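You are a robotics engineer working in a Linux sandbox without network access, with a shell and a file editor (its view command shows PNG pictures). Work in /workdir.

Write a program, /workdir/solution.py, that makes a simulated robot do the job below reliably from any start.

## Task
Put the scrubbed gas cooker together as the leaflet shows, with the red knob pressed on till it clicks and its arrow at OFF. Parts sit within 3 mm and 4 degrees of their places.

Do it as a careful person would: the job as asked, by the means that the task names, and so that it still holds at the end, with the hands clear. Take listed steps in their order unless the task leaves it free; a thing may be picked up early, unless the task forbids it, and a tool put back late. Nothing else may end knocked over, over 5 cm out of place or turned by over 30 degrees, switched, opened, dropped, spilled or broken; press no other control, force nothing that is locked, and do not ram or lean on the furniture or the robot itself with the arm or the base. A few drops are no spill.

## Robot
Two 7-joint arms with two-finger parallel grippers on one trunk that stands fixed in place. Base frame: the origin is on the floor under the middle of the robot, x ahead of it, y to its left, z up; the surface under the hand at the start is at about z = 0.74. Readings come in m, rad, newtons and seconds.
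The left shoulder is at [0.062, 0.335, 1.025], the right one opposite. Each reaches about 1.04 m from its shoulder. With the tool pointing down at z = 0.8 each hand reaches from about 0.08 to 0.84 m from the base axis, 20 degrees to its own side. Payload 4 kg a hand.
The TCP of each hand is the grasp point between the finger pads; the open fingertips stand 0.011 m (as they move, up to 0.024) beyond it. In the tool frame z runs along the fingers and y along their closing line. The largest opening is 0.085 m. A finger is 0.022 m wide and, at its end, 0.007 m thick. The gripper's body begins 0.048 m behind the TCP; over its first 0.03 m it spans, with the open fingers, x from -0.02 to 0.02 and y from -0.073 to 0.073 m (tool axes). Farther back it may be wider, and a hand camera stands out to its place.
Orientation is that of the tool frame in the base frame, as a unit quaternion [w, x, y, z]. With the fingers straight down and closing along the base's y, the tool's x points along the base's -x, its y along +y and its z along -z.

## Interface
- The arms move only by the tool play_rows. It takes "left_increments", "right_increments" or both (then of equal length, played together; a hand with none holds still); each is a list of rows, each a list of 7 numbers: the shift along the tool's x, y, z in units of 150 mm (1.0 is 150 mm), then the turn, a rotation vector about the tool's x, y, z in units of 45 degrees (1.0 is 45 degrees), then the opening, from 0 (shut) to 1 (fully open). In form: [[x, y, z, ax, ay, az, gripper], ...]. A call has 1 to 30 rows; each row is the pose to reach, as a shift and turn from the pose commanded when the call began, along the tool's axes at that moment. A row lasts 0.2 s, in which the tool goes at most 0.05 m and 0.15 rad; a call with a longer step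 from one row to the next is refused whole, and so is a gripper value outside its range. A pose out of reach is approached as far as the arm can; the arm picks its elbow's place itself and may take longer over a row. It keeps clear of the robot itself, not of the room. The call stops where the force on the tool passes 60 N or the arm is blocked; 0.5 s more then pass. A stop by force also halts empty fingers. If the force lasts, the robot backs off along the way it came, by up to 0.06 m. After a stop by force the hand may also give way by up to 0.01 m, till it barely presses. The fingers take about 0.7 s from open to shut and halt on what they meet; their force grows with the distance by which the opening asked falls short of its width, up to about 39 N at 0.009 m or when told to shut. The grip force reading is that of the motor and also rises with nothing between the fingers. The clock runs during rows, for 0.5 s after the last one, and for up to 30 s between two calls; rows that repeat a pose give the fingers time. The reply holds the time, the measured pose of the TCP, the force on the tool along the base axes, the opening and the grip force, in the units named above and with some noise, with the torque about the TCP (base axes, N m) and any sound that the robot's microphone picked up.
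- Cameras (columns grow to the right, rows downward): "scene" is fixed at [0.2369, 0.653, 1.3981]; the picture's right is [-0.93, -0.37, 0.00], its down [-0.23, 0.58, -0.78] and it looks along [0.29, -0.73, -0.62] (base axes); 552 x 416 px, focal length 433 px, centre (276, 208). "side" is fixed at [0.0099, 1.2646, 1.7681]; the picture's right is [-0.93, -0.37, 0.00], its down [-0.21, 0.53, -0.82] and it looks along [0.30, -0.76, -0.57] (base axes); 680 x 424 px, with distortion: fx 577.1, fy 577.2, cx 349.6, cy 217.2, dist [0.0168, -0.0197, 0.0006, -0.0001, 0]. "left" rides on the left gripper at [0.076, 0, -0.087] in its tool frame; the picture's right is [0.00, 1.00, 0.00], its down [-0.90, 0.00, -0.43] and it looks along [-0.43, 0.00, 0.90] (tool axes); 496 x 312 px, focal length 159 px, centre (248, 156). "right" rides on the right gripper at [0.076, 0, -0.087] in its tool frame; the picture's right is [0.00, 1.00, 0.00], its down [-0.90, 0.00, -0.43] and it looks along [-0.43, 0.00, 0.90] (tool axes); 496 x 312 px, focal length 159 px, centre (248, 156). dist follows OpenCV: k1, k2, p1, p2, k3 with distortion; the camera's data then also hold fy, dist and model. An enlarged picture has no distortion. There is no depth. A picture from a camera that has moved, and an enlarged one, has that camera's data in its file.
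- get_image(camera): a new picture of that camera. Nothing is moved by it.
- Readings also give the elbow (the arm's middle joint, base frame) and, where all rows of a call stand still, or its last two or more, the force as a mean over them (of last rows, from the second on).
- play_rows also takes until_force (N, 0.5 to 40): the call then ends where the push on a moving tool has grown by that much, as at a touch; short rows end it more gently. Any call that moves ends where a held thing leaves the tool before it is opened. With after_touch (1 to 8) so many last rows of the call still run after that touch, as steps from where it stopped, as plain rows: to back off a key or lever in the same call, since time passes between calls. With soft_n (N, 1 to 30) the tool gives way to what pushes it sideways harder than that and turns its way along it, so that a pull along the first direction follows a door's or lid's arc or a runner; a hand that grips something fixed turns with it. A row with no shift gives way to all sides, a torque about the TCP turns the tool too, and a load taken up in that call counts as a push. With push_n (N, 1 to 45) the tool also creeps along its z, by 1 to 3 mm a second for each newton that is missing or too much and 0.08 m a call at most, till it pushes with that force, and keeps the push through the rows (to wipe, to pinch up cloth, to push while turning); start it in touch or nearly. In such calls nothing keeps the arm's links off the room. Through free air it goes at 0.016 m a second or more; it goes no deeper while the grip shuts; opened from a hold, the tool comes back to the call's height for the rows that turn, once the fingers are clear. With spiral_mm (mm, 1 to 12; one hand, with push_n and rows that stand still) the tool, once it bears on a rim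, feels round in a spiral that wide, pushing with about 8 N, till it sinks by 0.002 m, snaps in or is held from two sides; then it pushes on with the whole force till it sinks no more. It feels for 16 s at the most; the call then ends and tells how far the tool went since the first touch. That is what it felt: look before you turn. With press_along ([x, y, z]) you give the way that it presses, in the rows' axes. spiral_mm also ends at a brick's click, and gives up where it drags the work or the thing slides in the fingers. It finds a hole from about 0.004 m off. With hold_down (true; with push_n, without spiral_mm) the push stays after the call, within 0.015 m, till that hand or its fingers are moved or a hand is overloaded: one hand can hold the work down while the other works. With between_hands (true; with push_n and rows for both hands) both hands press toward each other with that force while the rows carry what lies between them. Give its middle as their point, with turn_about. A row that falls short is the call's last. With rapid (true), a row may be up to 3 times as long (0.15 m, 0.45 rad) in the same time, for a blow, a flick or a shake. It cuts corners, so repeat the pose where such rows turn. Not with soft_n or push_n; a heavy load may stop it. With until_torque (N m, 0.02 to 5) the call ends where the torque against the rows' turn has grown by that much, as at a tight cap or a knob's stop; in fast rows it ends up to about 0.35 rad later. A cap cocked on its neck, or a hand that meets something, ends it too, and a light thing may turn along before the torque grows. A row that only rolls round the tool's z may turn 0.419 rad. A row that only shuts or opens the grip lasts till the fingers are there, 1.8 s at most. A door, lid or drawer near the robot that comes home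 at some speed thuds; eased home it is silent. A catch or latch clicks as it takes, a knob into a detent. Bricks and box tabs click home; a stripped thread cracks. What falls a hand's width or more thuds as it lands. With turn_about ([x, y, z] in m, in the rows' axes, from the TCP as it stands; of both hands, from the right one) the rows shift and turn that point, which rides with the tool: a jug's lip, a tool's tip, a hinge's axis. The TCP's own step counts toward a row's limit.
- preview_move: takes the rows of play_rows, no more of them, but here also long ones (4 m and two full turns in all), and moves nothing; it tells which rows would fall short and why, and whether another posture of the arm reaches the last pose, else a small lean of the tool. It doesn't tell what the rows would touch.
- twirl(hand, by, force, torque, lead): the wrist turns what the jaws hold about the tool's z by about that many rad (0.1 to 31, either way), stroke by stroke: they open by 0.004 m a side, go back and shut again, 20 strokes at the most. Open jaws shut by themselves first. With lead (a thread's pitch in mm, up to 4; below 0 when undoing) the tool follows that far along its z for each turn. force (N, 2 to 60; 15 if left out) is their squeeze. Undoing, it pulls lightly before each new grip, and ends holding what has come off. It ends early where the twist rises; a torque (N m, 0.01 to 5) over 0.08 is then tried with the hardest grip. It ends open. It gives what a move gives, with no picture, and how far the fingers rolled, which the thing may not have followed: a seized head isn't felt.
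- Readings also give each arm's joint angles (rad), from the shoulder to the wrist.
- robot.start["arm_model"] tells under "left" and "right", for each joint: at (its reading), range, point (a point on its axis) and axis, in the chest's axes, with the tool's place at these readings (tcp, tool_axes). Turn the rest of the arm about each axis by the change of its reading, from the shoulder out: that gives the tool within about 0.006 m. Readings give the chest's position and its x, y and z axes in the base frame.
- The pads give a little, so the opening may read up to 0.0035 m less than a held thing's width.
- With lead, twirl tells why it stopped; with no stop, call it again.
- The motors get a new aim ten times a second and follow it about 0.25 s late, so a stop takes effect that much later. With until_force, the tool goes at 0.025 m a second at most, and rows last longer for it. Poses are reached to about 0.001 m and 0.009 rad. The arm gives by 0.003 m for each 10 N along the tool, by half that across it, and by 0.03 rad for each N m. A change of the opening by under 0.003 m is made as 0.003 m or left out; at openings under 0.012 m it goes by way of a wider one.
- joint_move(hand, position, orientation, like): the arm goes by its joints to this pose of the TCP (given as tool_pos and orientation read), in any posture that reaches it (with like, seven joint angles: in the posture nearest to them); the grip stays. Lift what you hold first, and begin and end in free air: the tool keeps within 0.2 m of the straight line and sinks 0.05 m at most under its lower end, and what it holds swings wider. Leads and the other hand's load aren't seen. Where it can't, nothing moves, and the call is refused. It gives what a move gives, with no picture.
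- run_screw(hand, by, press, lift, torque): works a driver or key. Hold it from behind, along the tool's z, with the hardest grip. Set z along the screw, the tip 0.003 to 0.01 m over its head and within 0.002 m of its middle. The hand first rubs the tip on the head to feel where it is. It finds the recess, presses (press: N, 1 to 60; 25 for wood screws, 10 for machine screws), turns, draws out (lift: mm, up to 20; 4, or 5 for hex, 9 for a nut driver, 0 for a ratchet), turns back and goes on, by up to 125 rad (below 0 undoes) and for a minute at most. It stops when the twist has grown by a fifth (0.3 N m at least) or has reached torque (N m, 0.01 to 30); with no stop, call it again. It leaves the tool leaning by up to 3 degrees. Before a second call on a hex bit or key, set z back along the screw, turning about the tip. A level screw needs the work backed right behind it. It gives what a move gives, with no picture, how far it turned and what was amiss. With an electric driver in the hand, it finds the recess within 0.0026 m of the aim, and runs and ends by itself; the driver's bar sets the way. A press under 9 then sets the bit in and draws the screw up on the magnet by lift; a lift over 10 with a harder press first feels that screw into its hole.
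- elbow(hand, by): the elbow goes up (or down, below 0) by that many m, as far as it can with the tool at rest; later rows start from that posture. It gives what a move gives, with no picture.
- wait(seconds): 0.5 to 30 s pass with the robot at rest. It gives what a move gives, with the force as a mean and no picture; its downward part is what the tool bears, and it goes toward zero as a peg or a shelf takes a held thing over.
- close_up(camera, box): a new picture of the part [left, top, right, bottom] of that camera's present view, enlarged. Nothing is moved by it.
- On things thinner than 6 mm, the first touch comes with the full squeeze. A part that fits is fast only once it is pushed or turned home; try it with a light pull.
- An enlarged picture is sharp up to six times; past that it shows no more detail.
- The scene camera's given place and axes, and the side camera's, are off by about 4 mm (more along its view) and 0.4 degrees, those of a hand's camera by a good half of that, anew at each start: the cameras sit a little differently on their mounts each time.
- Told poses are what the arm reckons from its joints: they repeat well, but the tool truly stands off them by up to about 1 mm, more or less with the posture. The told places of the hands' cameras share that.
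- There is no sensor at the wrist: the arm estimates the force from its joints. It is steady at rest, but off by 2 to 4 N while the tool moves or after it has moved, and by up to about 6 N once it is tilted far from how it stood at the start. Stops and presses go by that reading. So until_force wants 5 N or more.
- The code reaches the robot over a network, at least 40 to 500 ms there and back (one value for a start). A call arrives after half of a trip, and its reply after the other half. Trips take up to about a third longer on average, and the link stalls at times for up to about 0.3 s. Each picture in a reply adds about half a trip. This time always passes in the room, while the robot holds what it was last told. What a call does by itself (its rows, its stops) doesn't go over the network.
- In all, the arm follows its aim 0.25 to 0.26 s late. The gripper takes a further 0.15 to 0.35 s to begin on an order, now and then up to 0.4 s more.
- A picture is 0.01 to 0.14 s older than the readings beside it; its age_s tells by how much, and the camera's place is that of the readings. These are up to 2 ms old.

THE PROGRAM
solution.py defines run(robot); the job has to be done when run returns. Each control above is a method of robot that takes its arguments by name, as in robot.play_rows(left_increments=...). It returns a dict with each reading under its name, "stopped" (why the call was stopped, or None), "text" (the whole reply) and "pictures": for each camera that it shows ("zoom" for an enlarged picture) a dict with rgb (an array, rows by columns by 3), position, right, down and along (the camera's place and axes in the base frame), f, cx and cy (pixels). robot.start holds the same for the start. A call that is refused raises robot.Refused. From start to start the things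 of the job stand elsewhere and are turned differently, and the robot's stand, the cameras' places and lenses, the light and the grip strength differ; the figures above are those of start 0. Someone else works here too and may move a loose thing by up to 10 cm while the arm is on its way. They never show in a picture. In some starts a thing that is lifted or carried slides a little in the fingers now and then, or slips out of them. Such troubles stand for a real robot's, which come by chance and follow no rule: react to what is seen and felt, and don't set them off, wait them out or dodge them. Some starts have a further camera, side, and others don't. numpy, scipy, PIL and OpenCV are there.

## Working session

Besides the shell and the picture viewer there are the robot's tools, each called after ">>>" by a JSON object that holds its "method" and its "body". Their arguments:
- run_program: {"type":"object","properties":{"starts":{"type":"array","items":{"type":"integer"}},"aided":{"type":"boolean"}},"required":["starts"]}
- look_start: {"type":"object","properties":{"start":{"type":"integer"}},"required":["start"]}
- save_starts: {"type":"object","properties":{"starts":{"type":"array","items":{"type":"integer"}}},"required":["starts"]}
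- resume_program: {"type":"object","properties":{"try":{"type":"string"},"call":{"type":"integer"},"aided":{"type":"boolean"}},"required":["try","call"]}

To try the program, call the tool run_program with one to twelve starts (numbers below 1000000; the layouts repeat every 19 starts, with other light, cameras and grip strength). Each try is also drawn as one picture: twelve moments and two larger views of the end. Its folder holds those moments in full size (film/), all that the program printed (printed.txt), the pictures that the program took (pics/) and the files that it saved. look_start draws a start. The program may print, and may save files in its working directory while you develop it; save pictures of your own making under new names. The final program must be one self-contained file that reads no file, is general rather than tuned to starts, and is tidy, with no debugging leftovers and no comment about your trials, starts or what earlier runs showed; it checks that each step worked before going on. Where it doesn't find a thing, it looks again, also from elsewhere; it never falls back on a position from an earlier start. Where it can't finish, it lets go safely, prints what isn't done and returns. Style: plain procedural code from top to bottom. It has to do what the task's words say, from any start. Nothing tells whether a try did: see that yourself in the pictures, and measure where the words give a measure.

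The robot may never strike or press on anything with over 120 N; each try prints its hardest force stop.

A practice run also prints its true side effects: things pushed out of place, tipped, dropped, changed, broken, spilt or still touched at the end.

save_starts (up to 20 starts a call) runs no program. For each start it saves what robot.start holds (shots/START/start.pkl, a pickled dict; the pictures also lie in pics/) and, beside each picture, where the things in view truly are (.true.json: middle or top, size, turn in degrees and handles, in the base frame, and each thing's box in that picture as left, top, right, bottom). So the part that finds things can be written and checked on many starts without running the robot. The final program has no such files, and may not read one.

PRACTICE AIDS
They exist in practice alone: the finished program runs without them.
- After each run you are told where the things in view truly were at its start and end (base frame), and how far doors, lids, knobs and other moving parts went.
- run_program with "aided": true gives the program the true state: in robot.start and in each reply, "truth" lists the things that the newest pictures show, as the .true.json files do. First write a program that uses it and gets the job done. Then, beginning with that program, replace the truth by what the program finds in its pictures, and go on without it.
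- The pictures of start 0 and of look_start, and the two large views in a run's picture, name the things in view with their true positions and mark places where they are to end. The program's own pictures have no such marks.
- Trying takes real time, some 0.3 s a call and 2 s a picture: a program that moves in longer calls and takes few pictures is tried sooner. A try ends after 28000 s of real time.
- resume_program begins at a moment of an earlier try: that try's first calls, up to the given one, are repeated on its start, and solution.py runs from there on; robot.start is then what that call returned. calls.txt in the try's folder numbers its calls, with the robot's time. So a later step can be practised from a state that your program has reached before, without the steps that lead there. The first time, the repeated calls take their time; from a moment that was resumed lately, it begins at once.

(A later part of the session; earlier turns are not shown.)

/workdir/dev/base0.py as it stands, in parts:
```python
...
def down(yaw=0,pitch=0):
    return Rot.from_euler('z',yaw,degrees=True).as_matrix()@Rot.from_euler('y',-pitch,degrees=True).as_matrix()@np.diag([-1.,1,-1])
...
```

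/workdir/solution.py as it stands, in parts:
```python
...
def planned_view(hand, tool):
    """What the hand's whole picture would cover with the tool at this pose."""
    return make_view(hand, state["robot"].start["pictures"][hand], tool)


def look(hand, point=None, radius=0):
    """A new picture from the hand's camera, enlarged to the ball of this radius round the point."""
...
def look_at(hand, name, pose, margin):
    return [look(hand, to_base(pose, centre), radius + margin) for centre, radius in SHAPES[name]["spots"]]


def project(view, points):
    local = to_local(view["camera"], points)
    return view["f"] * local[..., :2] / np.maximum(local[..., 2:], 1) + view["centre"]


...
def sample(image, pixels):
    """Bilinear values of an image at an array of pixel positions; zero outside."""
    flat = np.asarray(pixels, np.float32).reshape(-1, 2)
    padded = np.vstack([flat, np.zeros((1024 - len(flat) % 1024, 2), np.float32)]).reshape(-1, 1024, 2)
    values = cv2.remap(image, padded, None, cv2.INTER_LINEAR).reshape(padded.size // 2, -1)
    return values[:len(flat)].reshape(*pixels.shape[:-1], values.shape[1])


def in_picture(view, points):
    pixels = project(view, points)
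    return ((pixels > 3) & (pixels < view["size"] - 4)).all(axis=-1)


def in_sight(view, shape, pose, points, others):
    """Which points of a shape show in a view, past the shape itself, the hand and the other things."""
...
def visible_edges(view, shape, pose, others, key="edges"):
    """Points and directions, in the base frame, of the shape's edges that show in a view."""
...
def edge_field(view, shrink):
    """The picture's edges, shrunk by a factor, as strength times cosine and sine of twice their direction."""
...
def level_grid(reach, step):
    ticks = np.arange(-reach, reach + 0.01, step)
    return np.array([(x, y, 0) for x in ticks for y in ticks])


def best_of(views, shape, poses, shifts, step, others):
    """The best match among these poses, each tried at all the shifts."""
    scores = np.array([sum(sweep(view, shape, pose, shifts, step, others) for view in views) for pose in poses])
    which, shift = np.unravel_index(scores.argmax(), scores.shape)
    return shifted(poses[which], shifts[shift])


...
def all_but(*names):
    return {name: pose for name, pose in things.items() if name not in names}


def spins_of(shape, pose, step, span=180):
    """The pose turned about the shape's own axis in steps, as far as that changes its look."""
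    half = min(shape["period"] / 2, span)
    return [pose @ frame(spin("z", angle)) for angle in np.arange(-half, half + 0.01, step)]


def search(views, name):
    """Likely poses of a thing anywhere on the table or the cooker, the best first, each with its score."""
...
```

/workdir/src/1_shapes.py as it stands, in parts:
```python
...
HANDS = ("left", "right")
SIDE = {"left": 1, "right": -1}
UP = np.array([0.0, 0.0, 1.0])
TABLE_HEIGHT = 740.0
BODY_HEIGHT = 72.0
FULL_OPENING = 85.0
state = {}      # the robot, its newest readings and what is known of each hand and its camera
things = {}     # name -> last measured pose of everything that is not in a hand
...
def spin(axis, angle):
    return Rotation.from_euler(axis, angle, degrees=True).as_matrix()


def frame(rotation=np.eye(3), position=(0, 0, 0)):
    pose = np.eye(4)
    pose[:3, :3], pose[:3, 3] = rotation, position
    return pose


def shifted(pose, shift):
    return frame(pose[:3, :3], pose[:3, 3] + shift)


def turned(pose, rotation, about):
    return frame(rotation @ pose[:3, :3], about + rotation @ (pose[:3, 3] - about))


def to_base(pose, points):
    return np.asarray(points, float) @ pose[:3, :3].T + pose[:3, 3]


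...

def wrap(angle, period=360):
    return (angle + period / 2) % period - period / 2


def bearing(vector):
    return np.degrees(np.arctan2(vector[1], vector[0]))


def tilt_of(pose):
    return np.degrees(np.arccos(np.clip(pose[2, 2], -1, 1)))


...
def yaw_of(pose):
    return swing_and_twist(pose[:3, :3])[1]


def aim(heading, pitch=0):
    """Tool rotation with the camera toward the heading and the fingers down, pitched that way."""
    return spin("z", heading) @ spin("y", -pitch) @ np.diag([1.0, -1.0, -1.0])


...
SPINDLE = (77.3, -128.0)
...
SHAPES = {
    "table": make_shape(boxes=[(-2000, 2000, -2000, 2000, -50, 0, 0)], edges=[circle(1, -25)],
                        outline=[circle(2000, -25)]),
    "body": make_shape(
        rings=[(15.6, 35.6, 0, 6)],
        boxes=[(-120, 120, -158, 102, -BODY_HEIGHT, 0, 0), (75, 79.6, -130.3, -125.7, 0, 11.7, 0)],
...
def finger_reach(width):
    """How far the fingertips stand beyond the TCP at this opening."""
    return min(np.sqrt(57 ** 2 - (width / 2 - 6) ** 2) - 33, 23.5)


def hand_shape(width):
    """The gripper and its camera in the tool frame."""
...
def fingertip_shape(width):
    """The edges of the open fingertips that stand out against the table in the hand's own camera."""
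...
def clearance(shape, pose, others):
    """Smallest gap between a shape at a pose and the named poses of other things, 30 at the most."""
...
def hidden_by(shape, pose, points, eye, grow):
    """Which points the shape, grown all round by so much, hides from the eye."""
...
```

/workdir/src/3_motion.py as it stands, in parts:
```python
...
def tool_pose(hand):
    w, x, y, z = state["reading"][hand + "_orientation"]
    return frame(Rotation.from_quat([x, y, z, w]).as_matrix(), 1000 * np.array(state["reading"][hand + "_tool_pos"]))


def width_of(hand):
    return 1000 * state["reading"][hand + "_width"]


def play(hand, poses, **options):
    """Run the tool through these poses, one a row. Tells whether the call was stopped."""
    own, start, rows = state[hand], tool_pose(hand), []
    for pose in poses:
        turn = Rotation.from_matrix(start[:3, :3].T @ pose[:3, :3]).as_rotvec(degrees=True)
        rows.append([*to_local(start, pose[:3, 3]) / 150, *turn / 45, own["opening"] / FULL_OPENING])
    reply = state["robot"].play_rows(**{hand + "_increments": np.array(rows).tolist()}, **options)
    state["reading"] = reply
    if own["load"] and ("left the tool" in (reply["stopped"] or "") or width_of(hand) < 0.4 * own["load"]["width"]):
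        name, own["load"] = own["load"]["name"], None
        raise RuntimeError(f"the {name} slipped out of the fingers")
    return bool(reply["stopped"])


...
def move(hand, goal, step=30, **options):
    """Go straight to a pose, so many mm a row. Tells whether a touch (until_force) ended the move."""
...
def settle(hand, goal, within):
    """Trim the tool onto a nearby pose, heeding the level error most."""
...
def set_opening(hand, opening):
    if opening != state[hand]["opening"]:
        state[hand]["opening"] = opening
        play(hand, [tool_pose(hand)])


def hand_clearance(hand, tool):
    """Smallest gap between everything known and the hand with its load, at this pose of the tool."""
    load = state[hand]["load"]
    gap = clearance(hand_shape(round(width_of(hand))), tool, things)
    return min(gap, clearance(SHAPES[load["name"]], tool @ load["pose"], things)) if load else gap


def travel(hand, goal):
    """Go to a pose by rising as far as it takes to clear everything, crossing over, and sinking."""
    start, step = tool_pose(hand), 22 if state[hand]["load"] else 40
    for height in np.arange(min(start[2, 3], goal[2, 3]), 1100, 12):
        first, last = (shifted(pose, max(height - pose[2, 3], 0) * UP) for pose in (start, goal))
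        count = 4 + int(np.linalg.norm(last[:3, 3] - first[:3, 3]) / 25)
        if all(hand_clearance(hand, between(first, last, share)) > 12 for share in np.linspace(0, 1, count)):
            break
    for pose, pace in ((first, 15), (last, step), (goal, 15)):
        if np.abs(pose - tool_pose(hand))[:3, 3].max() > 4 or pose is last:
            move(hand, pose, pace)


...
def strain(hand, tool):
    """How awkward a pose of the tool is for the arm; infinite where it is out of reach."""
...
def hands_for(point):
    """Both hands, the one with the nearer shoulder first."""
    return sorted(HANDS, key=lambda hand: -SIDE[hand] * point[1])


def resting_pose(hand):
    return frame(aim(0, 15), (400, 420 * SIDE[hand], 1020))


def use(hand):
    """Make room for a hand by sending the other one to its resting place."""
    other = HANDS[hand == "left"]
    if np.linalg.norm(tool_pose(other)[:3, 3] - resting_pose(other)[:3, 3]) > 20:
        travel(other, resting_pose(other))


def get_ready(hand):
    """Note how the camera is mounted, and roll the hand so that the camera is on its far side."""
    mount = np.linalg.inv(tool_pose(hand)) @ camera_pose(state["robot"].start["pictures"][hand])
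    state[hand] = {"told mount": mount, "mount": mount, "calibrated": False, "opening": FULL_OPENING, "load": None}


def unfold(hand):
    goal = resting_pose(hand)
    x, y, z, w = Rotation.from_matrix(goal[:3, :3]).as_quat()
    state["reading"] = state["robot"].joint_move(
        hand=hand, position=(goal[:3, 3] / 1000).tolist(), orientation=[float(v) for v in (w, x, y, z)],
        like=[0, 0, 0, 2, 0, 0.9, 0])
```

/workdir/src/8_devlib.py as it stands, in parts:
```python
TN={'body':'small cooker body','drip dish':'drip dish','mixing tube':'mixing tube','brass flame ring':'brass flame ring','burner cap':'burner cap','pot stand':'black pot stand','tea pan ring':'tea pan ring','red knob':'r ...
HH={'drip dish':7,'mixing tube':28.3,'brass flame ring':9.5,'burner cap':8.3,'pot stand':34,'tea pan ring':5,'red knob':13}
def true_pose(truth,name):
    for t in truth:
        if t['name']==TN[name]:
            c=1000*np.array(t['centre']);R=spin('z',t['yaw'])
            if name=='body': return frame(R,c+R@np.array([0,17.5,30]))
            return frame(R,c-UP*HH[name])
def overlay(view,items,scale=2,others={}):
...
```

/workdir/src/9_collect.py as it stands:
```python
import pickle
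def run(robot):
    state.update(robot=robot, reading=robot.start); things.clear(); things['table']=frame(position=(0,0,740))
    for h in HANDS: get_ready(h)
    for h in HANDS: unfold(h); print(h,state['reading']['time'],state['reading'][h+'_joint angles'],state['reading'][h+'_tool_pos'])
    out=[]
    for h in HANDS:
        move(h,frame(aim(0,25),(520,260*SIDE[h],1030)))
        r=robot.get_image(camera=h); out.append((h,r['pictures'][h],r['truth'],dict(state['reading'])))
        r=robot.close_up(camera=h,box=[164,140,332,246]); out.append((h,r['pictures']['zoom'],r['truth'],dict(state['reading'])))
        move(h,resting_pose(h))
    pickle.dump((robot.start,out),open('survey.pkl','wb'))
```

```bash
cd /workdir && cat > src/4_finding.py <<'E'


# ---------------------------------------------------------------- finding things

LOOKOUTS = [(550, 260), (550, -260), (430, -380), (430, 380), (430, -100), (430, 100), (680, -330), (680, 330),
            (640, 0), (560, -520), (560, 520)]
LOOKOUT_HEIGHT = 400
CONFIRMED = 0.55        # share of a shape's edges that a picture has to confirm


def bring_camera(hand, eye):
    """Put the open hand's camera at this point, or as little above it as is safe, looking down."""
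    use(hand)
    set_opening(hand, FULL_OPENING)
    options = []
    for rise in range(0, 121, 20):
        for heading in range(-60, 61, 20):
            for pitch in range(-5, 46, 10):
                rotation = aim(heading, pitch)
                tool = frame(rotation, eye + rise * UP - rotation @ state[hand]["mount"][:3, 3])
                options.append((strain(hand, tool) + ((pitch - 20) / 15) ** 2 + (heading / 60) ** 2 + rise / 15, tool))
    for cost, tool in sorted(options, key=first_of):
        if cost < np.inf and hand_clearance(hand, tool) > 25:
            return travel(hand, tool)
    raise RuntimeError(f"the {hand} camera cannot get a view")


def calibrate(hand):
    """Correct the camera's mount by where the open fingertips show in its picture."""
    view = look(hand, to_base(tool_pose(hand), (0, 0, 5)), 38)
    tips, quality = fit([view], fingertip_shape(width_of(hand)), view["tool"], (2.5, 2.5, 2.5, 0.2, 0.2, 0.2), {},
                        view["tool"][:3, :3], (6, 5, 4, 3, 2, 1, 0.7, 0.5, 0.5))
    if quality > 0.9:
        state[hand].update(mount=np.linalg.inv(tips) @ view["camera"], calibrated=True)


def overview(place):
    """A whole picture from high above a place on the table."""
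    hand = hands_for(place)[0]
    bring_camera(hand, np.array([place[0], place[1], things["table"][2, 3] + LOOKOUT_HEIGHT]))
    if not state[hand]["calibrated"]:
        calibrate(hand)
    view = look(hand)
    table = level_grid(150, 10) + (520, 300 * SIDE[hand], things["table"][2, 3])
    table = table[in_picture(view, table) & ~hidden_by(view["gripper"], view["tool"], table, view["camera"][:3, 3], 5)]
    state[hand].setdefault("table colour", np.median(sample(view["image"], project(view, table)), axis=0))
    return view


def note(name, pose):
    """Take a new pose of a thing; what sits on the cooker goes with it."""
    if name == "body" and name in things:
        for part in state["fitted"]:
            things[part] = pose @ np.linalg.inv(things["body"]) @ things[part]
    things[name] = pose


def inspect(name, pose):
    """Measure a thing near this pose from two sides. Tells whether it is there."""
    shape, others, views = SHAPES[name], all_but(name), []
    centre = np.mean([to_base(pose, spot) for spot, _ in shape["spots"]], axis=0)
    hand = hands_for(centre)[0] if name in ("body", *state["fitted"]) else nearest_hand(centre)
    sides = sorted((-45, 45), key=lambda side: abs(centre[1] + side - tool_pose(hand)[1, 3]))
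    for side in sides:
        bring_camera(hand, centre + (-20, side, 170))
        new = look_at(hand, name, pose, 10 if views else 22)
        if not views:
            pose = best_of(new, shape, spins_of(shape, pose, 4, 12), level_grid(16, 2), 2, others)
        views += new
        tilt = 0.1 if name == "body" else 4
        pose, quality = fit(views, shape, pose, (5, 5, 4, tilt, tilt, 5), others)
        if quality < CONFIRMED - 0.15 * (side == sides[0]):
            return False
    note(name, pose)
    state["views"] = views
    return True


def candidates(views, name):
    """The search's best matches that do not lie inside something else."""
    return [pose for score, pose in search(views, name)
            if score > 0.25 and clearance(SHAPES[name], pose, all_but(name, "table", "body")) > -6][:3]


def locate(name):
    """Measure a thing where it was last seen; failing that, search for it from one lookout after another."""
    lookouts = list(LOOKOUTS)
    if name in things:
        if inspect(name, things[name]):
            return
        last = things[name][:2, 3]
        lookouts = [last.clip((430, -520), (680, 520))] + sorted(lookouts, key=lambda p: np.linalg.norm(p - last))
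    for place in lookouts:
        if any(inspect(name, pose) for pose in candidates([overview(place)], name)):
            return
    raise RuntimeError(f"the {name} was not found")


def survey():
    """Get a first idea of where everything is, and measure the cooker and with it the table's height."""
    views = [overview(place) for place in LOOKOUTS[:2]]
    for name in ("body", *PARTS):
        for pose in candidates(views, name)[:1]:
            things[name] = pose
    locate("body")
    things["table"] = frame(position=(0, 0, things["body"][2, 3] - BODY_HEIGHT))
E
cat > src/5_assembly.py <<'E'


# ---------------------------------------------------------------- the parts, in the leaflet's order
# seat: where the part's foot belongs on the body; guides: what it is centred on; engages: how deep it goes in;
# slack: how far above its seat it may be let go; at: distance from the axis and height of the gripped spot;
# depth: how far the fingertips reach past that spot; floor: height that they must stay above;
# width, opening: of the fingers on the part and round it; pitches, turns, rolls: the ways to hold it.

PARTS = {
    "drip dish": dict(seat=(0, 0, 0), guides=["body"], engages=7, slack=2.5, at=(71.9, 10.5), depth=3.7, floor=0,
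                      width=4.6, opening=14, pitches=[27], turns=[0], rolls=[90, -90]),
    "mixing tube": dict(seat=(0, 0, -30), guides=["body"], engages=37, slack=8, at=(0, 49), depth=6, floor=38.5,
                        width=55.3, opening=72, pitches=[0, 10, 20, 30], turns=[0], rolls=[0]),
    "brass flame ring": dict(seat=(0, 0, 21), guides=["mixing tube"], engages=7, slack=2.5, at=(0, 11), depth=6,
                             floor=1.5, width=57.7, opening=72, pitches=[0, 10, 20, 30], turns=[0], rolls=[0]),
    "burner cap": dict(seat=(0, 0, 29.6), guides=["brass flame ring"], engages=10.4, slack=7.5, at=(0, 13.5),
                       depth=4.4, floor=5, width=39.5, opening=54, pitches=[0, 5, 10, 15, 20], turns=[0], rolls=[0]),
    "pot stand": dict(seat=(0, 0, 0), guides=["drip dish", "brass flame ring"], engages=14, slack=4, at=(66, 61.5),
                      depth=13, floor=40, width=4.9, opening=25, pitches=[0, 10, 20, 30], turns=[45], rolls=[0]),
    "tea pan ring": dict(seat=(0, 0, 58), guides=["pot stand", "brass flame ring"], engages=10, slack=4,
                         at=(23, 6.5), depth=4.5, floor=1.2, width=4, opening=16, pitches=[0, 5, 10, 15],
                         turns=[60], rolls=[0]),
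    "red knob": dict(seat=(*SPINDLE, 0), guides=["body"], engages=11.7, slack=2, at=(0, 20), depth=5, floor=13.3,
                     width=10.1, opening=25, pitches=[-10, 0, 10, 15, 20, 25], turns=[90, -90], rolls=[0]),
}
APPROACH = 40           # length of the last, straight way to a grip
TOUCH = 8               # force, in N, that counts as a touch


def seat_of(name):
    """The pose that a part has when it is in its place."""
    body, part = things["body"], PARTS[name]
    seat = frame(spin("z", yaw_of(body)), to_base(body, part["seat"]))
    errors = []
    for guide in set(part["guides"]) & set(state["fitted"]):
        top = SHAPES[guide]["hull"][:, 2].max() * UP
        errors.append(to_base(things[guide], top) - to_base(body, PARTS[guide]["seat"] + top))
    return shifted(seat, np.mean(errors, axis=0)) if errors else seat


def is_seated(name):
    """Whether a part, as last measured, is in its place."""
    pose, seat, shape = things[name], seat_of(name), SHAPES[name]
    error = to_base(pose, shape["centre"]) - to_base(seat, shape["centre"])
    twist = abs(wrap(yaw_of(pose) - yaw_of(seat), shape["period"])) if shape["period"] else 0
    return np.hypot(*error[:2]) < 2.6 and abs(error[2]) < 2.2 and tilt_of(pose) < 3 and twist < 3


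def alike(name, pose):
    """The poses in which a part looks just as it does in this one."""
    return [pose @ frame(spin("z", angle)) for angle in range(0, 360, SHAPES[name]["period"] or 15)]


# ---------------------------------------------------------------- picking up

def grips_of(name):
    """The ways to hold a part, as poses of the tool in the part's frame, each with its cost."""
    part = PARTS[name]
    radius, height = part["at"]
    for pitch in part["pitches"]:
        sine, cosine = np.sin(np.radians(abs(pitch))), np.cos(np.radians(pitch))
        depth = min(part["depth"], (height - part["floor"] - 11 * sine) / cosine)
        grip = frame(aim(0, pitch), (-radius, 0, height)) @ frame(position=(depth - finger_reach(part["width"])) * UP)
        for turn in part["turns"]:
            for roll in part["rolls"]:
                yield frame(spin("z", turn)) @ grip @ frame(spin("z", roll)), ((pitch - 5) / 20) ** 2


def backed_off(tool, distance):
    return shifted(tool, -distance * tool[:3, 2])


def effort(hand, tool):
    return max(strain(hand, tool), strain(hand, shifted(tool, 70 * UP)))


def clutter(name, tool):
    """How much the latest pictures show of edges, such as a tray's rim, where the fingertips would come down."""
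    part, shape, pose = PARTS[name], SHAPES[name], things[name]
    half, tip = part["opening"] / 2, finger_reach(part["width"])
    points = to_base(tool, [(x, side * y, tip) for x in range(-12, 13, 2) for side in (1, -1)
                            for y in np.arange(half - 2, half + 13, 2)])
    if points[:, 2].min() > things["table"][2, 3] + 14:
        return 0
    points[:, 2] = things["table"][2, 3] + 11
    shares = []
    for view in state["views"]:
        seen = in_sight(view, shape, pose, points, {}) & ~hidden_by(shape, pose, points, view["camera"][:3, 3], 3)
        shares += list(np.linalg.norm(sample(edge_field(view, 2), project(view, points[seen])), axis=1) > 0.4)
    return np.mean(shares) if shares else 0


def best_seat(hand, name, grip):
    """Among a part's equal poses in its place, the easiest for this hand and grip, with its cost."""
    return min(((effort(hand, seat @ grip), seat) for seat in alike(name, seat_of(name))), key=first_of)


def plan_grip(name):
    """The hand and the grip that serve best both to pick a part up and to put it in its place."""
    options, opened = [], hand_shape(PARTS[name]["opening"])
    for grip, grip_cost in grips_of(name):
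        seat_costs = {hand: best_seat(hand, name, grip)[0] for hand in HANDS}
        for pose in alike(name, things[name]):
            tool = pose @ grip
            failures = sum(np.abs(tool - other)[:3, :3].max() < 0.4 and np.linalg.norm((tool - other)[:3, 3]) < 30
                           for other in state["failed grips"])
            cost = grip_cost + 20 * clutter(name, tool) + 3 * failures
            options += [(cost + effort(hand, tool) + seat_costs[hand], hand, pose, grip) for hand in HANDS]
    for margin in (8, 2):
        for cost, hand, pose, grip in sorted(options, key=first_of):
            near = all_but(name, "table", *([] if clearance(SHAPES[name], pose, on_cooker(name)) > 3
                                            else on_cooker(name)))
            if cost < np.inf and clearance(opened, pose @ grip, all_but(name)) > -1 and all(
                    clearance(opened, backed_off(pose @ grip, back), near) > margin for back in (0, 20, APPROACH)):
                things[name] = pose
                return hand, grip
    raise RuntimeError(f"there is no way to grip the {name}")


def on_cooker(but):
    return {name: things[name] for name in ("body", *state["fitted"]) if name != but}


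def pick_up(name):
    """Grip a part that has just been measured, and give the hand that holds it."""
    part, (hand, grip) = PARTS[name], plan_grip(name)
    use(hand)
    travel(hand, backed_off(things[name] @ grip, APPROACH), part["opening"])
    pose, quality = fit(look_at(hand, name, things[name], 10), SHAPES[name], things[name], (3, 3, 0.7, 0.3, 0.3, 3),
                        all_but(name))
    if quality < CONFIRMED:
        raise RuntimeError(f"the {name} is no longer where it was")
    things[name], tool = pose, pose @ grip
    settle(hand, backed_off(tool, 22), 0.6)
    state["failed grips"].append(tool)
    move(hand, tool, 3, until_force=TOUCH)
    if np.linalg.norm(tool_pose(hand)[:3, 3] - tool[:3, 3]) > 2.5:
        raise RuntimeError(f"the fingers met something beside the {name}")
    set_opening(hand, 0)
    if abs(width_of(hand) - part["width"]) > 2.5:
        set_opening(hand, part["opening"])
        raise RuntimeError(f"the fingers did not close properly on the {name}")
    state["failed grips"].pop()
    held = np.linalg.inv(tool_pose(hand)) @ things.pop(name)
    state[hand]["load"] = {"name": name, "width": width_of(hand), "pose": held, "came from": pose}
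    return hand


# ---------------------------------------------------------------- putting in place

def measure_load(hand):
    """Measure how the part sits in the fingers, where it may have slid or turned."""
    load, tool = state[hand]["load"], tool_pose(hand)
    shape, pose = SHAPES[load["name"]], tool @ load["pose"]
    views = look_at(hand, load["name"], pose, 12)
    pose, quality = fit(views, shape, pose, (3, 1.5, 3, 2, 4, 2), {}, tool[:3, :3])
    if quality < CONFIRMED:
        raise RuntimeError(f"the {load['name']} does not sit in the fingers as it should")
    load["pose"] = np.linalg.inv(tool) @ pose


def tool_over_seat(hand, height):
    """The pose of the tool that holds its part this high above the seat, turned as the hand stands now."""
    load = state[hand]["load"]
    return shifted(load["seat"], height * UP) @ np.linalg.inv(load["pose"])


def guide_spot(name, guide):
    """Centre and radius of the close picture by which a part is lined up with this guide."""
    return min(((to_base(things[guide], centre), radius) for centre, radius in SHAPES[guide]["spots"]),
               key=lambda spot: np.linalg.norm(spot[0] - seat_of(name)[:3, 3]))


def staging_pose(hand):
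    """A pose close to the seat from which the camera sees the guides past the held part."""
    load, options = state[hand]["load"], []
    name = load["name"]
    for back in (0, 25, 50, 75):
        tool = tool_over_seat(hand, PARTS[name]["engages"] + 10)
        tool = shifted(tool, -back * spin("z", bearing(tool[:3, 0]))[:, 0])
        while hand_clearance(hand, tool) < 9:
            tool = shifted(tool, 5 * UP)
        view, shares = planned_view(hand, tool), []
        for guide in PARTS[name]["guides"]:
            centre, radius = guide_spot(name, guide)
            counts = [(np.linalg.norm(visible_edges(view, SHAPES[guide], things[guide], others)[0] - centre, axis=1)
                       < radius).sum() for others in ({**all_but(guide), name: tool @ load["pose"]}, {})]
            shares.append(counts[0] / (counts[1] + 1))
        options.append((back / 200 - np.mean(shares) + strain(hand, tool) / 20, tool))
    return min(options, key=first_of)[1]


def measure_guides(hand):
    """Measure the seat with the camera that also measures the held part, so that its errors cancel."""
    load = state[hand]["load"]
    name = load["name"]
    for guide in PARTS[name]["guides"]:
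        centre, radius = guide_spot(name, guide)
        others = {**all_but(guide), name: tool_pose(hand) @ load["pose"]}
        pose, quality = fit([look(hand, centre, radius + 8)], SHAPES[guide], things[guide],
                            (3, 3, 0.7, 0.05, 0.05, 0.05), others)
        if quality < CONFIRMED:
            raise RuntimeError(f"the {guide} is no longer where it was")
        note(guide, pose)
    load["seat"][:3, 3] = seat_of(name)[:3, 3]


def height_over_seat(hand):
    load = state[hand]["load"]
    return to_base(tool_pose(hand), load["pose"][:3, 3])[2] - load["seat"][2, 3]


def press(hand, force, spiral):
    """Push the held part straight down, feeling round for its seat."""
    tool = tool_pose(hand)
    play(hand, [tool] * 10, push_n=force, spiral_mm=spiral, press_along=(-UP @ tool[:3, :3]).tolist())


def lower_into_seat(hand):
    """Line the held part up over its seat and lower it by feel. Tells whether it went home."""
    name = state[hand]["load"]["name"]
    part = PARTS[name]
    travel(hand, tool_over_seat(hand, part["engages"] + 9))
    measure_load(hand)
    settle(hand, tool_over_seat(hand, part["engages"] + 5), 0.4)
    state["clicked"] = False
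    move(hand, tool_over_seat(hand, -2), 2, until_force=TOUCH)
    if name == "red knob":
        for force in (25, 38):
            if not state["clicked"]:
                press(hand, force, 3)
        return state["clicked"]
    if height_over_seat(hand) > part["slack"]:
        press(hand, 10, 3)
    return height_over_seat(hand) < part["slack"]


def release(hand):
    """Open the fingers and draw them straight back."""
    load, state[hand]["load"] = state[hand]["load"], None
    things[load["name"]] = tool_pose(hand) @ load["pose"]
    set_opening(hand, PARTS[load["name"]]["opening"])
    move(hand, backed_off(tool_pose(hand), APPROACH), 6)


def put_in_place(hand):
    load = state[hand]["load"]
    name = load["name"]
    load["seat"] = best_seat(hand, name, np.linalg.inv(load["pose"]))[1]
    for _ in range(3):
        travel(hand, staging_pose(hand))
        measure_load(hand)
        measure_guides(hand)
        if lower_into_seat(hand):
            release(hand)
            things[name] = load["seat"]
            return
        move(hand, tool_over_seat(hand, PARTS[name]["engages"] + 10), 5)
    raise RuntimeError(f"the {name} does not go into its seat")


def clear_hands():
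    """Set down whatever is still held where it came from, and lift both hands off the work."""
    for hand in HANDS:
        load = state[hand]["load"]
        if load:
            tool = load["came from"] @ np.linalg.inv(load["pose"])
            travel(hand, shifted(tool, 15 * UP))
            move(hand, shifted(tool, -2 * UP), 2, until_force=TOUCH)
            release(hand)
        elif hand_clearance(hand, tool_pose(hand)) < 25:
            move(hand, backed_off(tool_pose(hand), APPROACH), 6)


def fit_part(name):
    """Get one part into its place, starting afresh after any mishap. Tells whether it is there."""
    troubled = False
    for _ in range(8):
        try:
            if troubled:
                clear_hands()
                locate("body")
            troubled = False
            locate(name)
            if is_seated(name):
                state["fitted"].append(name)
                return True
            put_in_place(pick_up(name))
        except RuntimeError as trouble:
            print(f"{name}: {trouble}")
            troubled = True
    return False


def run(robot):
    state.update(robot=robot, reading=robot.start, fitted=[], clicked=False)
    state["failed grips"] = []
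    things.clear()
    things["table"] = frame(position=(0, 0, TABLE_HEIGHT))
    for hand in HANDS:
        get_ready(hand)
    for hand in HANDS:
        unfold(hand)
    survey()
    for name in PARTS:
        if not fit_part(name):
            break
    clear_hands()
    for hand in HANDS:
        travel(hand, resting_pose(hand))
    missing = [name for name in PARTS if name not in state["fitted"]]
    print("Not in place: " + ", ".join(missing) if missing else "The cooker is assembled.")
E
python3 - <<'E'
import re
p='/workdir/src/1_shapes.py'; s=open(p).read()
s=s.replace('''def wrap(angle''','''def first_of(entry):
    return entry[0]


def wrap(angle''')
open(p,'w').write(s)
p='/workdir/src/3_motion.py'; s=open(p).read()
s=s.replace('''    state["reading"] = reply
    if own["load"] and ("left the tool" in (reply["stopped"] or "") or width_of(hand) < 0.4 * own["load"]["width"]):
        name, own["load"] = own["load"]["name"], None
        raise RuntimeError(f"the {name} slipped out of the fingers")
''','''    state["reading"], load = reply, own["load"]
    state["clicked"] |= any("heard" in text and "snap" in text for text in reply["text"].splitlines())
    if load and ("left the tool" in (reply["stopped"] or "") or width_of(hand) < 0.4 * load["width"]):
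        own["load"], things[load["name"]] = None, tool_pose(hand) @ load["pose"]
        raise RuntimeError(f"the {load['name']} slipped out of the fingers")
''')
s=s.replace('''def travel(hand, goal):
    """Go to a pose by rising as far as it takes to clear everything, crossing over, and sinking."""
''','''def travel(hand, goal, opening=None):
    """Go to a pose by rising as far as it takes to clear everything, crossing over, and sinking.
    The fingers take a new opening on the way over."""
''')
s=s.replace('''    for pose, pace in ((first, 15), (last, step), (goal, 15)):
        if np.abs(pose - tool_pose(hand))[:3, 3].max() > 4 or pose is last:
            move(hand, pose, pace)
''','''    if first[2, 3] > start[2, 3] + 3:
        move(hand, first, 15)
    state[hand]["opening"] = opening or state[hand]["opening"]
    move(hand, last, step)
    if last[2, 3] > goal[2, 3]:
        move(hand, goal, 15)
''')
s=s.replace('''def resting_pose(hand):''','''def nearest_hand(point):
    """The hand that is already at work near a point, or else the one on that side."""
    near = [hand for hand in HANDS if np.linalg.norm(tool_pose(hand)[:3, 3] - point) < 130]
    return (near + hands_for(point))[0]


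def resting_pose(hand):''')
open(p,'w').write(s)
E
cat > src/9_log.py <<'E'


# ======== development logging
import pickle, traceback, sys, time as _t
np.set_printoptions(precision=1,suppress=True,linewidth=220)
_log=open('log.txt','w'); _truth={}; _ims=[]; _fits=[]
def L(*a): print('%6.1f'%state['reading']['time'],*a,file=_log,flush=True)
class Spy:
    def __init__(s,r): s.r=r; s.start=r.start; s.Refused=r.Refused; s.n=0
    def __getattr__(s,k):
        f=getattr(s.r,k)
        def g(**kw):
            s.n+=1
            r=f(**kw)
            for t in r.get('truth') or []:
                o=_truth.get(t['name'])
                held=[state[h]['load']['name'] for h in HANDS if state.get(h) and state[h]['load']]
                if o and t['name'] not in [TN[x] for x in held] and (np.abs(np.subtract(o['centre'],t['centre'])).max()>0.0025 or abs(o['tilt']-t['tilt'])>2):
                    L('   #%d TRUTH MOVED'%s.n,t['name'],o['centre'],'->',t['centre'],'yaw',o['yaw'],t['yaw'],'tilt',t['tilt'])
                _truth[t['name']]=t
            heard=[x for x in r['text'].splitlines() if 'heard' in x]
            if r.get('stopped') or heard: L('   #%d'%s.n,k,{a:b for a,b in kw.items() if 'incr' not in a and a!='press_along'},'STOP:',(r.get('stopped') or '')[:150],heard, [r[h+'_wrist_force'] for h in HANDS if h+'_increments' in kw])
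            return r
        return g
def _err(name,pose):
    T=true_pose(list(_truth.values()),name)
    if T is None: return ''
    if name=='body': d=pose[:3,3]-T[:3,3]
    else: d=to_base(pose,UP*HH[name])-(T[:3,3]+UP*HH[name])
    return 'err %s yaw %.1f ttilt %s'%(d,wrap(yaw_of(pose)-yaw_of(T),SHAPES[name]['period'] or 1e-9),_truth[TN[name]]['tilt'])
_fit=fit
def fit(views,shape,pose,spread,others,*a,**k):
    p,q=_fit(views,shape,pose,spread,others,*a,**k)
    who=sys._getframe(1).f_code.co_name
    if who in('search',): return p,q
    name=([n for n in SHAPES if SHAPES[n] is shape]+['tips'])[0]
    c=shape['centre']
    L('  fit#%d'%len(_ims),who,views[-1]['hand'],name,'q=%.2f'%q,to_base(p,c),'moved',to_base(p,c)-to_base(pose,c),'%.1f'%Rotation.from_matrix(p[:3,:3]@pose[:3,:3].T).magnitude().__mul__(57.3),'tilt %.1f'%tilt_of(p),_err(name,p) if name in TN else '')
    im=overlay(views[-1],[(shape,p)],1,others); cv2.putText(im,'%d %s %s %.2f'%(len(_ims),who,name,q),(3,14),0,.5,(0,255,255),1)
    cv2.imwrite('f%03d.jpg'%len(_ims),im,[1,92]); _ims.append(1)
    vs=[{k:(v if k!='image' else np.round((v/100)**2*255).astype(np.uint8)) for k,v in w.items() if k in('hand','tool','camera','f','centre','size','image')} for w in views]
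    _fits.append(dict(who=who,name=name,views=vs,width=width_of(views[-1]['hand']),pose=pose,out=p,q=q,spread=spread,others=dict(others),colour=state[views[-1]['hand']].get('table colour'),truth=_truth.get(TN.get(name))))
    return p,q
def _trace(fn,after=None):
    f=globals()[fn]
    def g(*a,**k):
        try: r=f(*a,**k)
        except RuntimeError as e:
            L('!! #%d'%state['robot'].n,fn,e); raise
        L('#%d'%state['robot'].n,fn,[x for x in a if isinstance(x,str)],after(r,*a) if after else (r if isinstance(r,(bool,str,np.bool_)) else ''))
        return r
    globals()[fn]=g
def _g(r,name):
    t=things[name]@r[1]; return r[0],'heading %.0f lean %.0f'%(bearing(t[:3,0]),180-tilt_of(t)),'clutter %.2f'%clutter(name,t)
_trace('plan_grip',_g); _trace('pick_up',lambda r,n:'width %.1f'%width_of(r)); _trace('put_in_place'); _trace('locate'); _trace('clear_hands')
_trace('lower_into_seat',lambda r,h:(r,'height %.1f'%height_over_seat(h),'off',to_base(tool_pose(h),state[h]['load']['pose'][:3,3])[:2]-state[h]['load']['seat'][:2,3]))
_trace('settle',lambda r,h,g,w:tool_pose(h)[:3,3]-g[:3,3])
_trace('is_seated',lambda r,n:(r,to_base(things[n],SHAPES[n]['centre'])-to_base(seat_of(n),SHAPES[n]['centre']),'tilt %.1f'%tilt_of(things[n])))
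_trace('staging_pose',lambda r,h:r[:3,3]-tool_over_seat(h,0)[:3,3])
_trace('search',lambda r,*a:[(round(float(s),2),p[:3,3].round(),round(tilt_of(p))) for s,p in r[:3]])
_run=run
def run(robot):
    t=_t.time()
    try: _run(Spy(robot))
    except Exception: L(traceback.format_exc()); print('CRASH',traceback.format_exc()[-300:])
    L('real %.0f s'%(_t.time()-t)); pickle.dump(_fits,open('fits.pkl','wb'))
E
cat > build.sh <<'E'
#!/bin/bash
cd /workdir
if [ "$1" = final ]; then cat src/[1-5]_*.py > solution.py; else cat src/[1-5]_*.py src/8_devlib.py src/9_log.py > solution.py; fi
python3 -c "import ast;ast.parse(open('solution.py').read())" && wc -l solution.py
E
chmod +x build.sh; mv src/9_collect.py dev/; ./build.sh; grep -h -i "heard" -r runs/007_start0/printed.txt | head -3 | cut -c1-600
```

```text
1129 solution.py
push 237.7 [0.4723, -0.1976, 0.8525] [2.7, -0.6, 1.9] 0.0101 38.5 stopped in row 10 (left hand): it sank and bears again, or is held from two sides; the commanded pose is now the measured one [([0.474, -0.197, 0.825], -86.0, 0, [0.812, 0.839])] ['the left tool went since the first touch: [0.0023, 0.0005, -0.011]', 'heard: snap', 'stopped in row 10 (left hand): it sank and bears again, or is held from two sides; the commanded pose is now the measured one']
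```

>>> {"method": "run_program", "body": {"starts": [0], "aided": true}}

```text
start 0: the program ran to its end; ended at 701 s after 410 calls; force stops 0; side effects: none; picture: runs/009_start0/film.png
truly, at the start (base frame, m): small cooker body middle [0.58, -0.112, 0.782], turned -86.0 degrees; drip dish middle [0.67, -0.375, 0.751], turned -90.0 degrees; mixing tube middle [0.615, -0.51, 0.772], turned -90.0 degrees; brass flame ring middle [0.354, -0.47, 0.749], turned -149.0 degrees; burner cap middle [0.541, -0.355, 0.752], turned -90.0 degrees; black pot stand middle [0.629, 0.165, 0.778], turned -78.0 degrees; tea pan ring middle [0.505, 0.279, 0.749], turned -78.0 degrees; red flame knob middle [0.5, 0.147, 0.757], turned -8.0 degrees; right cooker tray middle [0.635, -0.425, 0.745], turned -90.0 degrees; left cooker tray middle [0.592, 0.207, 0.745], turned -78.0 degrees
truly, at the end (base frame, m): small cooker body middle [0.58, -0.112, 0.782], turned -86.0 degrees; drip dish middle [0.598, -0.111, 0.819], turned 1.0 degrees; mixing tube middle [0.597, -0.11, 0.81], turned -56.0 degrees; brass flame ring middle [0.597, -0.11, 0.842], turned -84.0 degrees; burner cap middle [0.598, -0.11, 0.852], turned -59.0 degrees; black pot stand middle [0.629, 0.164, 0.778], turned -79.0 degrees; tea pan ring middle [0.505, 0.279, 0.749], turned -78.0 degrees; red flame knob middle [0.5, 0.147, 0.757], turned -8.0 degrees; right cooker tray middle [0.635, -0.425, 0.745], turned -90.0 degrees; left cooker tray middle [0.592, 0.207, 0.745], turned -78.0 degrees
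drip dish: the drip dish does not sit in the fingers as it should
pot stand: the drip dish is no longer where it was
pot stand: the drip dish is no longer where it was
pot stand: the drip dish is no longer where it was
pot stand: the drip dish is no longer where it was
pot stand: the drip dish is no longer where it was
pot stand: the drip dish is no longer where it was
pot stand: the drip dish is no longer where it was
pot stand: the drip dish is no longer where it was
Not in place: pot stand, tea pan ring, red knob
```

```bash
cd /workdir; head -100 runs/009_start0/log.txt | cut -c1-190; tail -1 runs/009_start0/log.txt
```

```text
  18.6   fit#0 calibrate left tips q=1.00 [ 500.2  260.1 1034.9] moved [-0.8  1.4 -0.5] 0.0 tilt 164.9 
  23.5   fit#1 calibrate right tips q=1.00 [ 498.1 -257.2 1038. ] moved [-2.2  0.1  0.8] 0.0 tilt 165.2 
  23.5 #9 search ['body'] [(0.58, array([ 598., -107.,  809.]), 2), (0.3, array([ 544., -336.,  814.]), 1), (0.22, array([ 573., -302.,  810.]), 2)]
  23.5 #9 search ['drip dish'] [(0.55, array([ 672., -373.,  742.]), 0), (0.46, array([626., 157., 743.]), 1), (0.34, array([630., 139., 742.]), 1)]
  23.5 #9 search ['mixing tube'] [(0.53, array([ 617., -510.,  739.]), 1), (0.39, array([ 546., -338.,  742.]), 0), (0.29, array([390., 418., 742.]), 0)]
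  23.5 #9 search ['brass flame ring'] [(0.54, array([ 365., -460.,  742.]), 0), (0.0, array([284., 466., 742.]), 0), (0.0, array([ 275., -168.,  742.]), 0)]
  23.5 #9 search ['burner cap'] [(0.78, array([ 542., -353.,  739.]), 0), (0.55, array([ 614., -545.,  742.]), 0), (0.46, array([355., 422., 742.]), 0)]
  23.5 #9 search ['pot stand'] [(0.63, array([633., 172., 743.]), 1), (0.14, array([664., 144., 744.]), 1), (0.07, array([634., 139., 743.]), 0)]
  23.5 #9 search ['tea pan ring'] [(0.6, array([506., 278., 739.]), 0), (0.18, array([ 670., -371.,  738.]), 1), (0.0, array([338., 462., 742.]), 0)]
  23.5 #9 search ['red knob'] [(0.44, array([502., 156., 740.]), 1), (0.07, array([485., 160., 742.]), 0), (0.0, array([ 265., -166.,  743.]), 0)]
  42.0   fit#2 inspect right body q=0.80 [ 598.5 -110.3  781.1] moved [ 0.2 -0.3  2.2] 0.1 tilt 1.7 err [ 0.5  1.2 -0.7] yaw -0.0 ttilt 0
  44.5   fit#3 inspect right body q=0.64 [ 598.  -110.1  780.9] moved [-0.4  0.2 -0.2] 0.2 tilt 1.6 err [ 0.1  1.4 -0.9] yaw 0.1 ttilt 0
  44.5 #15 locate ['body'] 
  48.8   fit#4 inspect right drip dish q=0.74 [ 670.9 -373.7  750. ] moved [-0.9 -0.8  1.3] 0.5 tilt 0.3 err [ 0.9  1.3 -1.2] yaw 0.0 ttilt 0
  51.0   fit#5 inspect right drip dish q=0.69 [ 670.9 -373.9  750.4] moved [ 0.  -0.1  0.4] 0.6 tilt 0.9 err [ 0.9  1.1 -0.8] yaw -0.0 ttilt 0
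  51.0 #20 locate ['drip dish'] 
  51.0 #20 is_seated ['drip dish'] (np.False_, array([  73.4, -264.5,  -67.8]), 'tilt 0.9')
  51.0 #20 plan_grip ['drip dish'] ('right', 'heading 75 lean 27', 'clutter 0.30')
  55.7   fit#6 pick_up right drip dish q=0.80 [ 670.3 -374.8  749.2] moved [-0.6 -1.  -1.2] 0.6 tilt 0.4 err [ 0.3  0.2 -2. ] yaw 0.0 ttilt 0
  58.4 #24 settle ['right'] [ 0.4 -0.4  0.4]
  60.8    #26 TRUTH MOVED drip dish [0.67, -0.375, 0.751] -> [0.666, -0.376, 0.751] yaw -90.0 -92.0 tilt 0
  62.2 #26 pick_up ['drip dish'] width 3.2
  62.2 #26 staging_pose ['right'] [ 0.  0. 17.]
  69.5   fit#7 measure_load right drip dish q=0.33 [ 596.3 -108.4  837.2] moved [-1.3  1.9  1.6] 1.7 tilt 1.6 err [3.3 1.6 0. ] yaw -0.0 ttilt 0
  69.5 !! #30 put_in_place the drip dish does not sit in the fingers as it should
  84.9 #36 clear_hands [] 
  91.3   fit#8 inspect right body q=0.79 [ 598.4 -109.9  780.9] moved [ 0.3  0.1 -0. ] 0.1 tilt 1.6 err [ 0.4  1.5 -0.9] yaw -0.0 ttilt 0
  93.8   fit#9 inspect right body q=0.63 [ 598.1 -109.8  780.8] moved [-0.2  0.2 -0.1] 0.1 tilt 1.5 err [ 0.2  1.6 -1.1] yaw 0.1 ttilt 0
  93.8 #44 locate ['body'] 
  98.2   fit#10 inspect right drip dish q=0.80 [ 667.5 -375.1  749.9] moved [ 0.9 -0.1  0.2] 0.6 tilt 0.2 err [ 0.5  0.9 -1.3] yaw 0.0 ttilt 0
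 100.3   fit#11 inspect right drip dish q=0.81 [ 667.5 -375.3  750.3] moved [ 0.1 -0.2  0.4] 0.5 tilt 0.3 err [ 0.5  0.7 -0.9] yaw -0.0 ttilt 0
 100.3 #49 locate ['drip dish'] 
 100.3 #49 is_seated ['drip dish'] (np.False_, array([  69.8, -266.1,  -67.9]), 'tilt 0.3')
 100.3 #49 plan_grip ['drip dish'] ('right', 'heading -89 lean 27', 'clutter 0.26')
 104.2   fit#12 pick_up right drip dish q=0.87 [ 668.4 -377.4  750.6] moved [ 0.8 -2.1  0.3] 0.3 tilt 0.1 err [ 1.4 -1.4 -0.6] yaw -0.0 ttilt 0
 105.9 #52 settle ['right'] [-0.2 -0.1  0. ]
 109.7 #54 pick_up ['drip dish'] width 4.6
 109.7 #54 staging_pose ['right'] [ 0.  0. 17.]
 117.1   fit#13 measure_load right drip dish q=0.77 [ 599.  -107.8  835.1] moved [0.7 0.5 0.1] 0.5 tilt 0.8 err [1.  2.2 0.9] yaw -0.0 ttilt 1
 117.1   fit#14 measure_guides right body q=0.87 [ 598.5 -109.9  781.8] moved [ 0.3 -0.1  1. ] 0.0 tilt 1.4 err [ 0.6  1.5 -0.1] yaw 0.1 ttilt 0
 121.1   fit#15 measure_load right drip dish q=0.76 [ 597.2 -109.5  835.4] moved [ 0.4 -0.1 -0.2] 0.3 tilt 0.3 err [0.2 2.5 0.2] yaw -0.0 ttilt 1
 122.6 #64 settle ['right'] [ 0.2 -0.   0.4]
 125.0 #65 lower_into_seat ['right'] (np.True_, 'height -0.1', 'off', array([0.6, 0.1]))
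 129.0 #67 put_in_place ['right'] 
 133.1   fit#16 inspect right drip dish q=0.50 [ 598.7 -108.   819.6] moved [-1.3  1.3  0.5] 2.6 tilt 2.6 err [0.7 3.  0.4] yaw 0.0 ttilt 0
 135.0   fit#17 inspect right drip dish q=0.55 [ 598.5 -110.   818.7] moved [-0.2 -2.  -0.9] 3.3 tilt 0.7 err [ 0.5  1.  -0.5] yaw -0.0 ttilt 0
 135.0 #72 locate ['drip dish'] 
 135.0 #72 is_seated ['drip dish'] (True, array([ 0.5, -0.7, -0.4]), 'tilt 0.7')
 138.7   fit#18 inspect right mixing tube q=0.91 [ 616.2 -508.2  772.7] moved [-0.3  1.9  4.9] 0.6 tilt 0.1 err [1.2 1.8 0.2] yaw -0.0 ttilt 0
 140.8   fit#19 inspect right mixing tube q=0.86 [ 616.5 -508.3  772.3] moved [ 0.3 -0.1 -0.5] 0.5 tilt 0.5 err [ 1.5  1.7 -0.3] yaw -0.0 ttilt 0
 140.8 #76 locate ['mixing tube'] 
 140.8 #76 is_seated ['mixing tube'] (np.False_, array([  18. , -398.4,  -38.5]), 'tilt 0.5')
 140.8 #76 plan_grip ['mixing tube'] ('right', 'heading -15 lean 1', 'clutter 0.00')
 143.0   fit#20 pick_up right mixing tube q=0.94 [ 616.3 -508.3  772. ] moved [-0.2 -0.  -0.2] 0.2 tilt 0.4 err [ 1.3  1.7 -0.5] yaw -0.0 ttilt 0
 145.7 #80 settle ['right'] [ 0.5  0.  -0.1]
 150.2 #82 pick_up ['mixing tube'] width 56.0
 150.2 #82 staging_pose ['right'] [-47.3 -16.2  52. ]
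 158.4   fit#21 measure_load right mixing tube q=0.93 [ 550.4 -125.3  863. ] moved [-0.2  1.1 -0.1] 0.8 tilt 0.5 err [ 0.4  1.7 -0.6] yaw -0.0 ttilt 1
 158.4   fit#22 measure_guides right body q=0.81 [ 597.6 -109.2  781.2] moved [-0.9  0.7 -0.6] 0.0 tilt 1.4 err [-0.3  2.2 -0.7] yaw 0.1 ttilt 0
 162.8   fit#23 measure_load right mixing tube q=0.95 [ 597.  -109.3  856.3] moved [-0.4 -0.1  0.1] 0.1 tilt 0.3 err [ 0.   1.7 -1.2] yaw 0.0 ttilt 1
 165.3 #93 settle ['right'] [-0.1 -0.2  0.3]
 170.7 #94 lower_into_seat ['right'] (np.True_, 'height -0.2', 'off', array([-0.3,  0.6]))
 174.9 #96 put_in_place ['right'] 
 178.1   fit#24 inspect right mixing tube q=0.83 [ 598.3 -108.4  810. ] moved [ 0.7  0.8 -0.2] 0.4 tilt 0.3 err [ 1.3  1.6 -0.5] yaw 0.0 ttilt 0
 180.1   fit#25 inspect right mixing tube q=0.85 [ 598.1 -108.7  810.6] moved [-0.2 -0.3  0.6] 0.3 tilt 0.4 err [1.1 1.3 0. ] yaw 0.0 ttilt 0
 180.1 #101 locate ['mixing tube'] 
 180.1 #101 is_seated ['mixing tube'] (True, array([0.5, 0.5, 0.4]), 'tilt 0.4')
 183.9   fit#26 inspect right brass flame ring q=0.83 [ 353.6 -467.9  748.9] moved [ 0.3  0.3 -2.4] 0.2 tilt 0.2 err [-0.4  2.1 -0.1] yaw -0.0 ttilt 0
 186.1   fit#27 inspect right brass flame ring q=0.38 [ 353.7 -467.8  749. ] moved [0.  0.1 0.1] 0.1 tilt 0.3 err [-0.3  2.2  0. ] yaw -0.0 ttilt 0
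 189.2 #107 search ['brass flame ring'] [(0.68, array([ 357., -467.,  742.]), 0), (0.14, array([ 365., -481.,  741.]), 0), (0.0, array([ 272., -712.,  741.]), 0)]
 192.7   fit#28 inspect right brass flame ring q=0.84 [ 353.9 -468.3  749.3] moved [ 1.   0.6 -1.8] 0.4 tilt 0.1 err [-0.1  1.7  0.3] yaw -0.0 ttilt 0
 194.8   fit#29 inspect right brass flame ring q=0.67 [ 354.  -468.3  749.1] moved [ 0.1 -0.  -0.1] 1.2 tilt 1.3 err [0.  1.7 0.1] yaw -0.0 ttilt 0
 194.8 #111 locate ['brass flame ring'] 
 194.8 #111 is_seated ['brass flame ring'] (np.False_, array([-244.3, -359.4,  -93.1]), 'tilt 1.3')
 194.8 #111 plan_grip ['brass flame ring'] ('right', 'heading -45 lean 1', 'clutter 0.00')
 199.2   fit#30 pick_up right brass flame ring q=0.91 [ 355.3 -469.1  749.3] moved [ 1.3 -0.8  0.2] 0.5 tilt 0.8 err [1.3 0.9 0.3] yaw -0.0 ttilt 0
 203.1 #116 settle ['right'] [ 0.3 -0.3 -0.2]
 207.4 #118 pick_up ['brass flame ring'] width 57.0
 207.4 #118 staging_pose ['right'] [-47.3 -16.3  17. ]
 216.5   fit#31 measure_load right brass flame ring q=0.92 [ 551.2 -124.7  859.8] moved [ 0.4  1.3 -0.4] 0.8 tilt 1.1 err [ 0.2  2.3 -0.2] yaw -0.0 ttilt 1
 216.5   fit#32 measure_guides right mixing tube q=0.92 [ 597.5 -108.5  810.3] moved [-0.6  0.2 -0.2] 0.0 tilt 0.4 err [ 0.5  1.5 -0.2] yaw 0.0 ttilt 0
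 220.9   fit#33 measure_load right brass flame ring q=0.96 [ 598.7 -109.1  859.4] moved [ 0.7 -0.7  0.6] 0.2 tilt 0.3 err [ 0.7  1.9 -0.6] yaw 0.0 ttilt 1
 225.3 #131 settle ['right'] [-0.3  0.2 -0.1]
 227.6 #132 lower_into_seat ['right'] (np.True_, 'height -0.0', 'off', array([ 0. , -0.1]))
 231.8 #134 put_in_place ['right'] 
 235.2   fit#34 inspect right brass flame ring q=0.82 [ 598.3 -108.5  842.3] moved [0.5 0.2 0.3] 0.2 tilt 0.2 err [1.3 1.5 0.3] yaw 0.0 ttilt 0
 237.2   fit#35 inspect right brass flame ring q=0.83 [ 598.2 -108.5  842.2] moved [-0.1  0.  -0. ] 0.6 tilt 0.5 err [1.2 1.5 0.2] yaw -0.0 ttilt 0
 237.2 #139 locate ['brass flame ring'] 
 237.2 #139 is_seated ['brass flame ring'] (True, array([0.4, 0.2, 0.2]), 'tilt 0.5')
 241.3   fit#36 inspect right burner cap q=1.00 [ 541.7 -353.7  749.8] moved [-0.4 -1.   2.7] 7.2 tilt 7.2 err [ 0.7  1.3 -2.2] yaw 0.0 ttilt 0
 243.7   fit#37 inspect right burner cap q=0.51 [ 542.2 -353.4  750.5] moved [0.5 0.3 0.7] 4.5 tilt 9.1 err [ 1.2  1.6 -1.5] yaw 0.0 ttilt 0
 246.3 #146 search ['burner cap'] [(0.79, array([ 542., -352.,  738.]), 0), (0.25, array([ 478., -214.,  812.]), 0), (0.0, array([ 306., -587.,  741.]), 0)]
 249.0   fit#38 inspect right burner cap q=1.00 [ 541.7 -353.9  749.8] moved [-0.5 -0.1  3. ] 7.3 tilt 7.3 err [ 0.7  1.1 -2.2] yaw 0.0 ttilt 0
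 251.3   fit#39 inspect right burner cap q=0.59 [ 542.1 -353.4  750.8] moved [0.4 0.5 1. ] 5.4 tilt 6.8 err [ 1.1  1.6 -1.2] yaw 0.0 ttilt 0
 251.3 #150 locate ['burner cap'] 
 251.3 #150 is_seated ['burner cap'] (np.False_, array([ -56.2, -244.6,  -98.9]), 'tilt 6.8')
 251.3 #150 plan_grip ['burner cap'] ('right', 'heading -14 lean 12', 'clutter 0.00')
 253.6   fit#40 pick_up right burner cap q=0.74 [ 542.3 -353.7  750.7] moved [ 0.2 -0.3 -0.1] 0.2 tilt 6.8 err [ 1.3  1.3 -1.3] yaw -0.0 ttilt 0
 255.3 #153 settle ['right'] [-0.1  0.1  0.5]
 259.8 #155 pick_up ['burner cap'] width 39.2
 700.7 real 943 s
```

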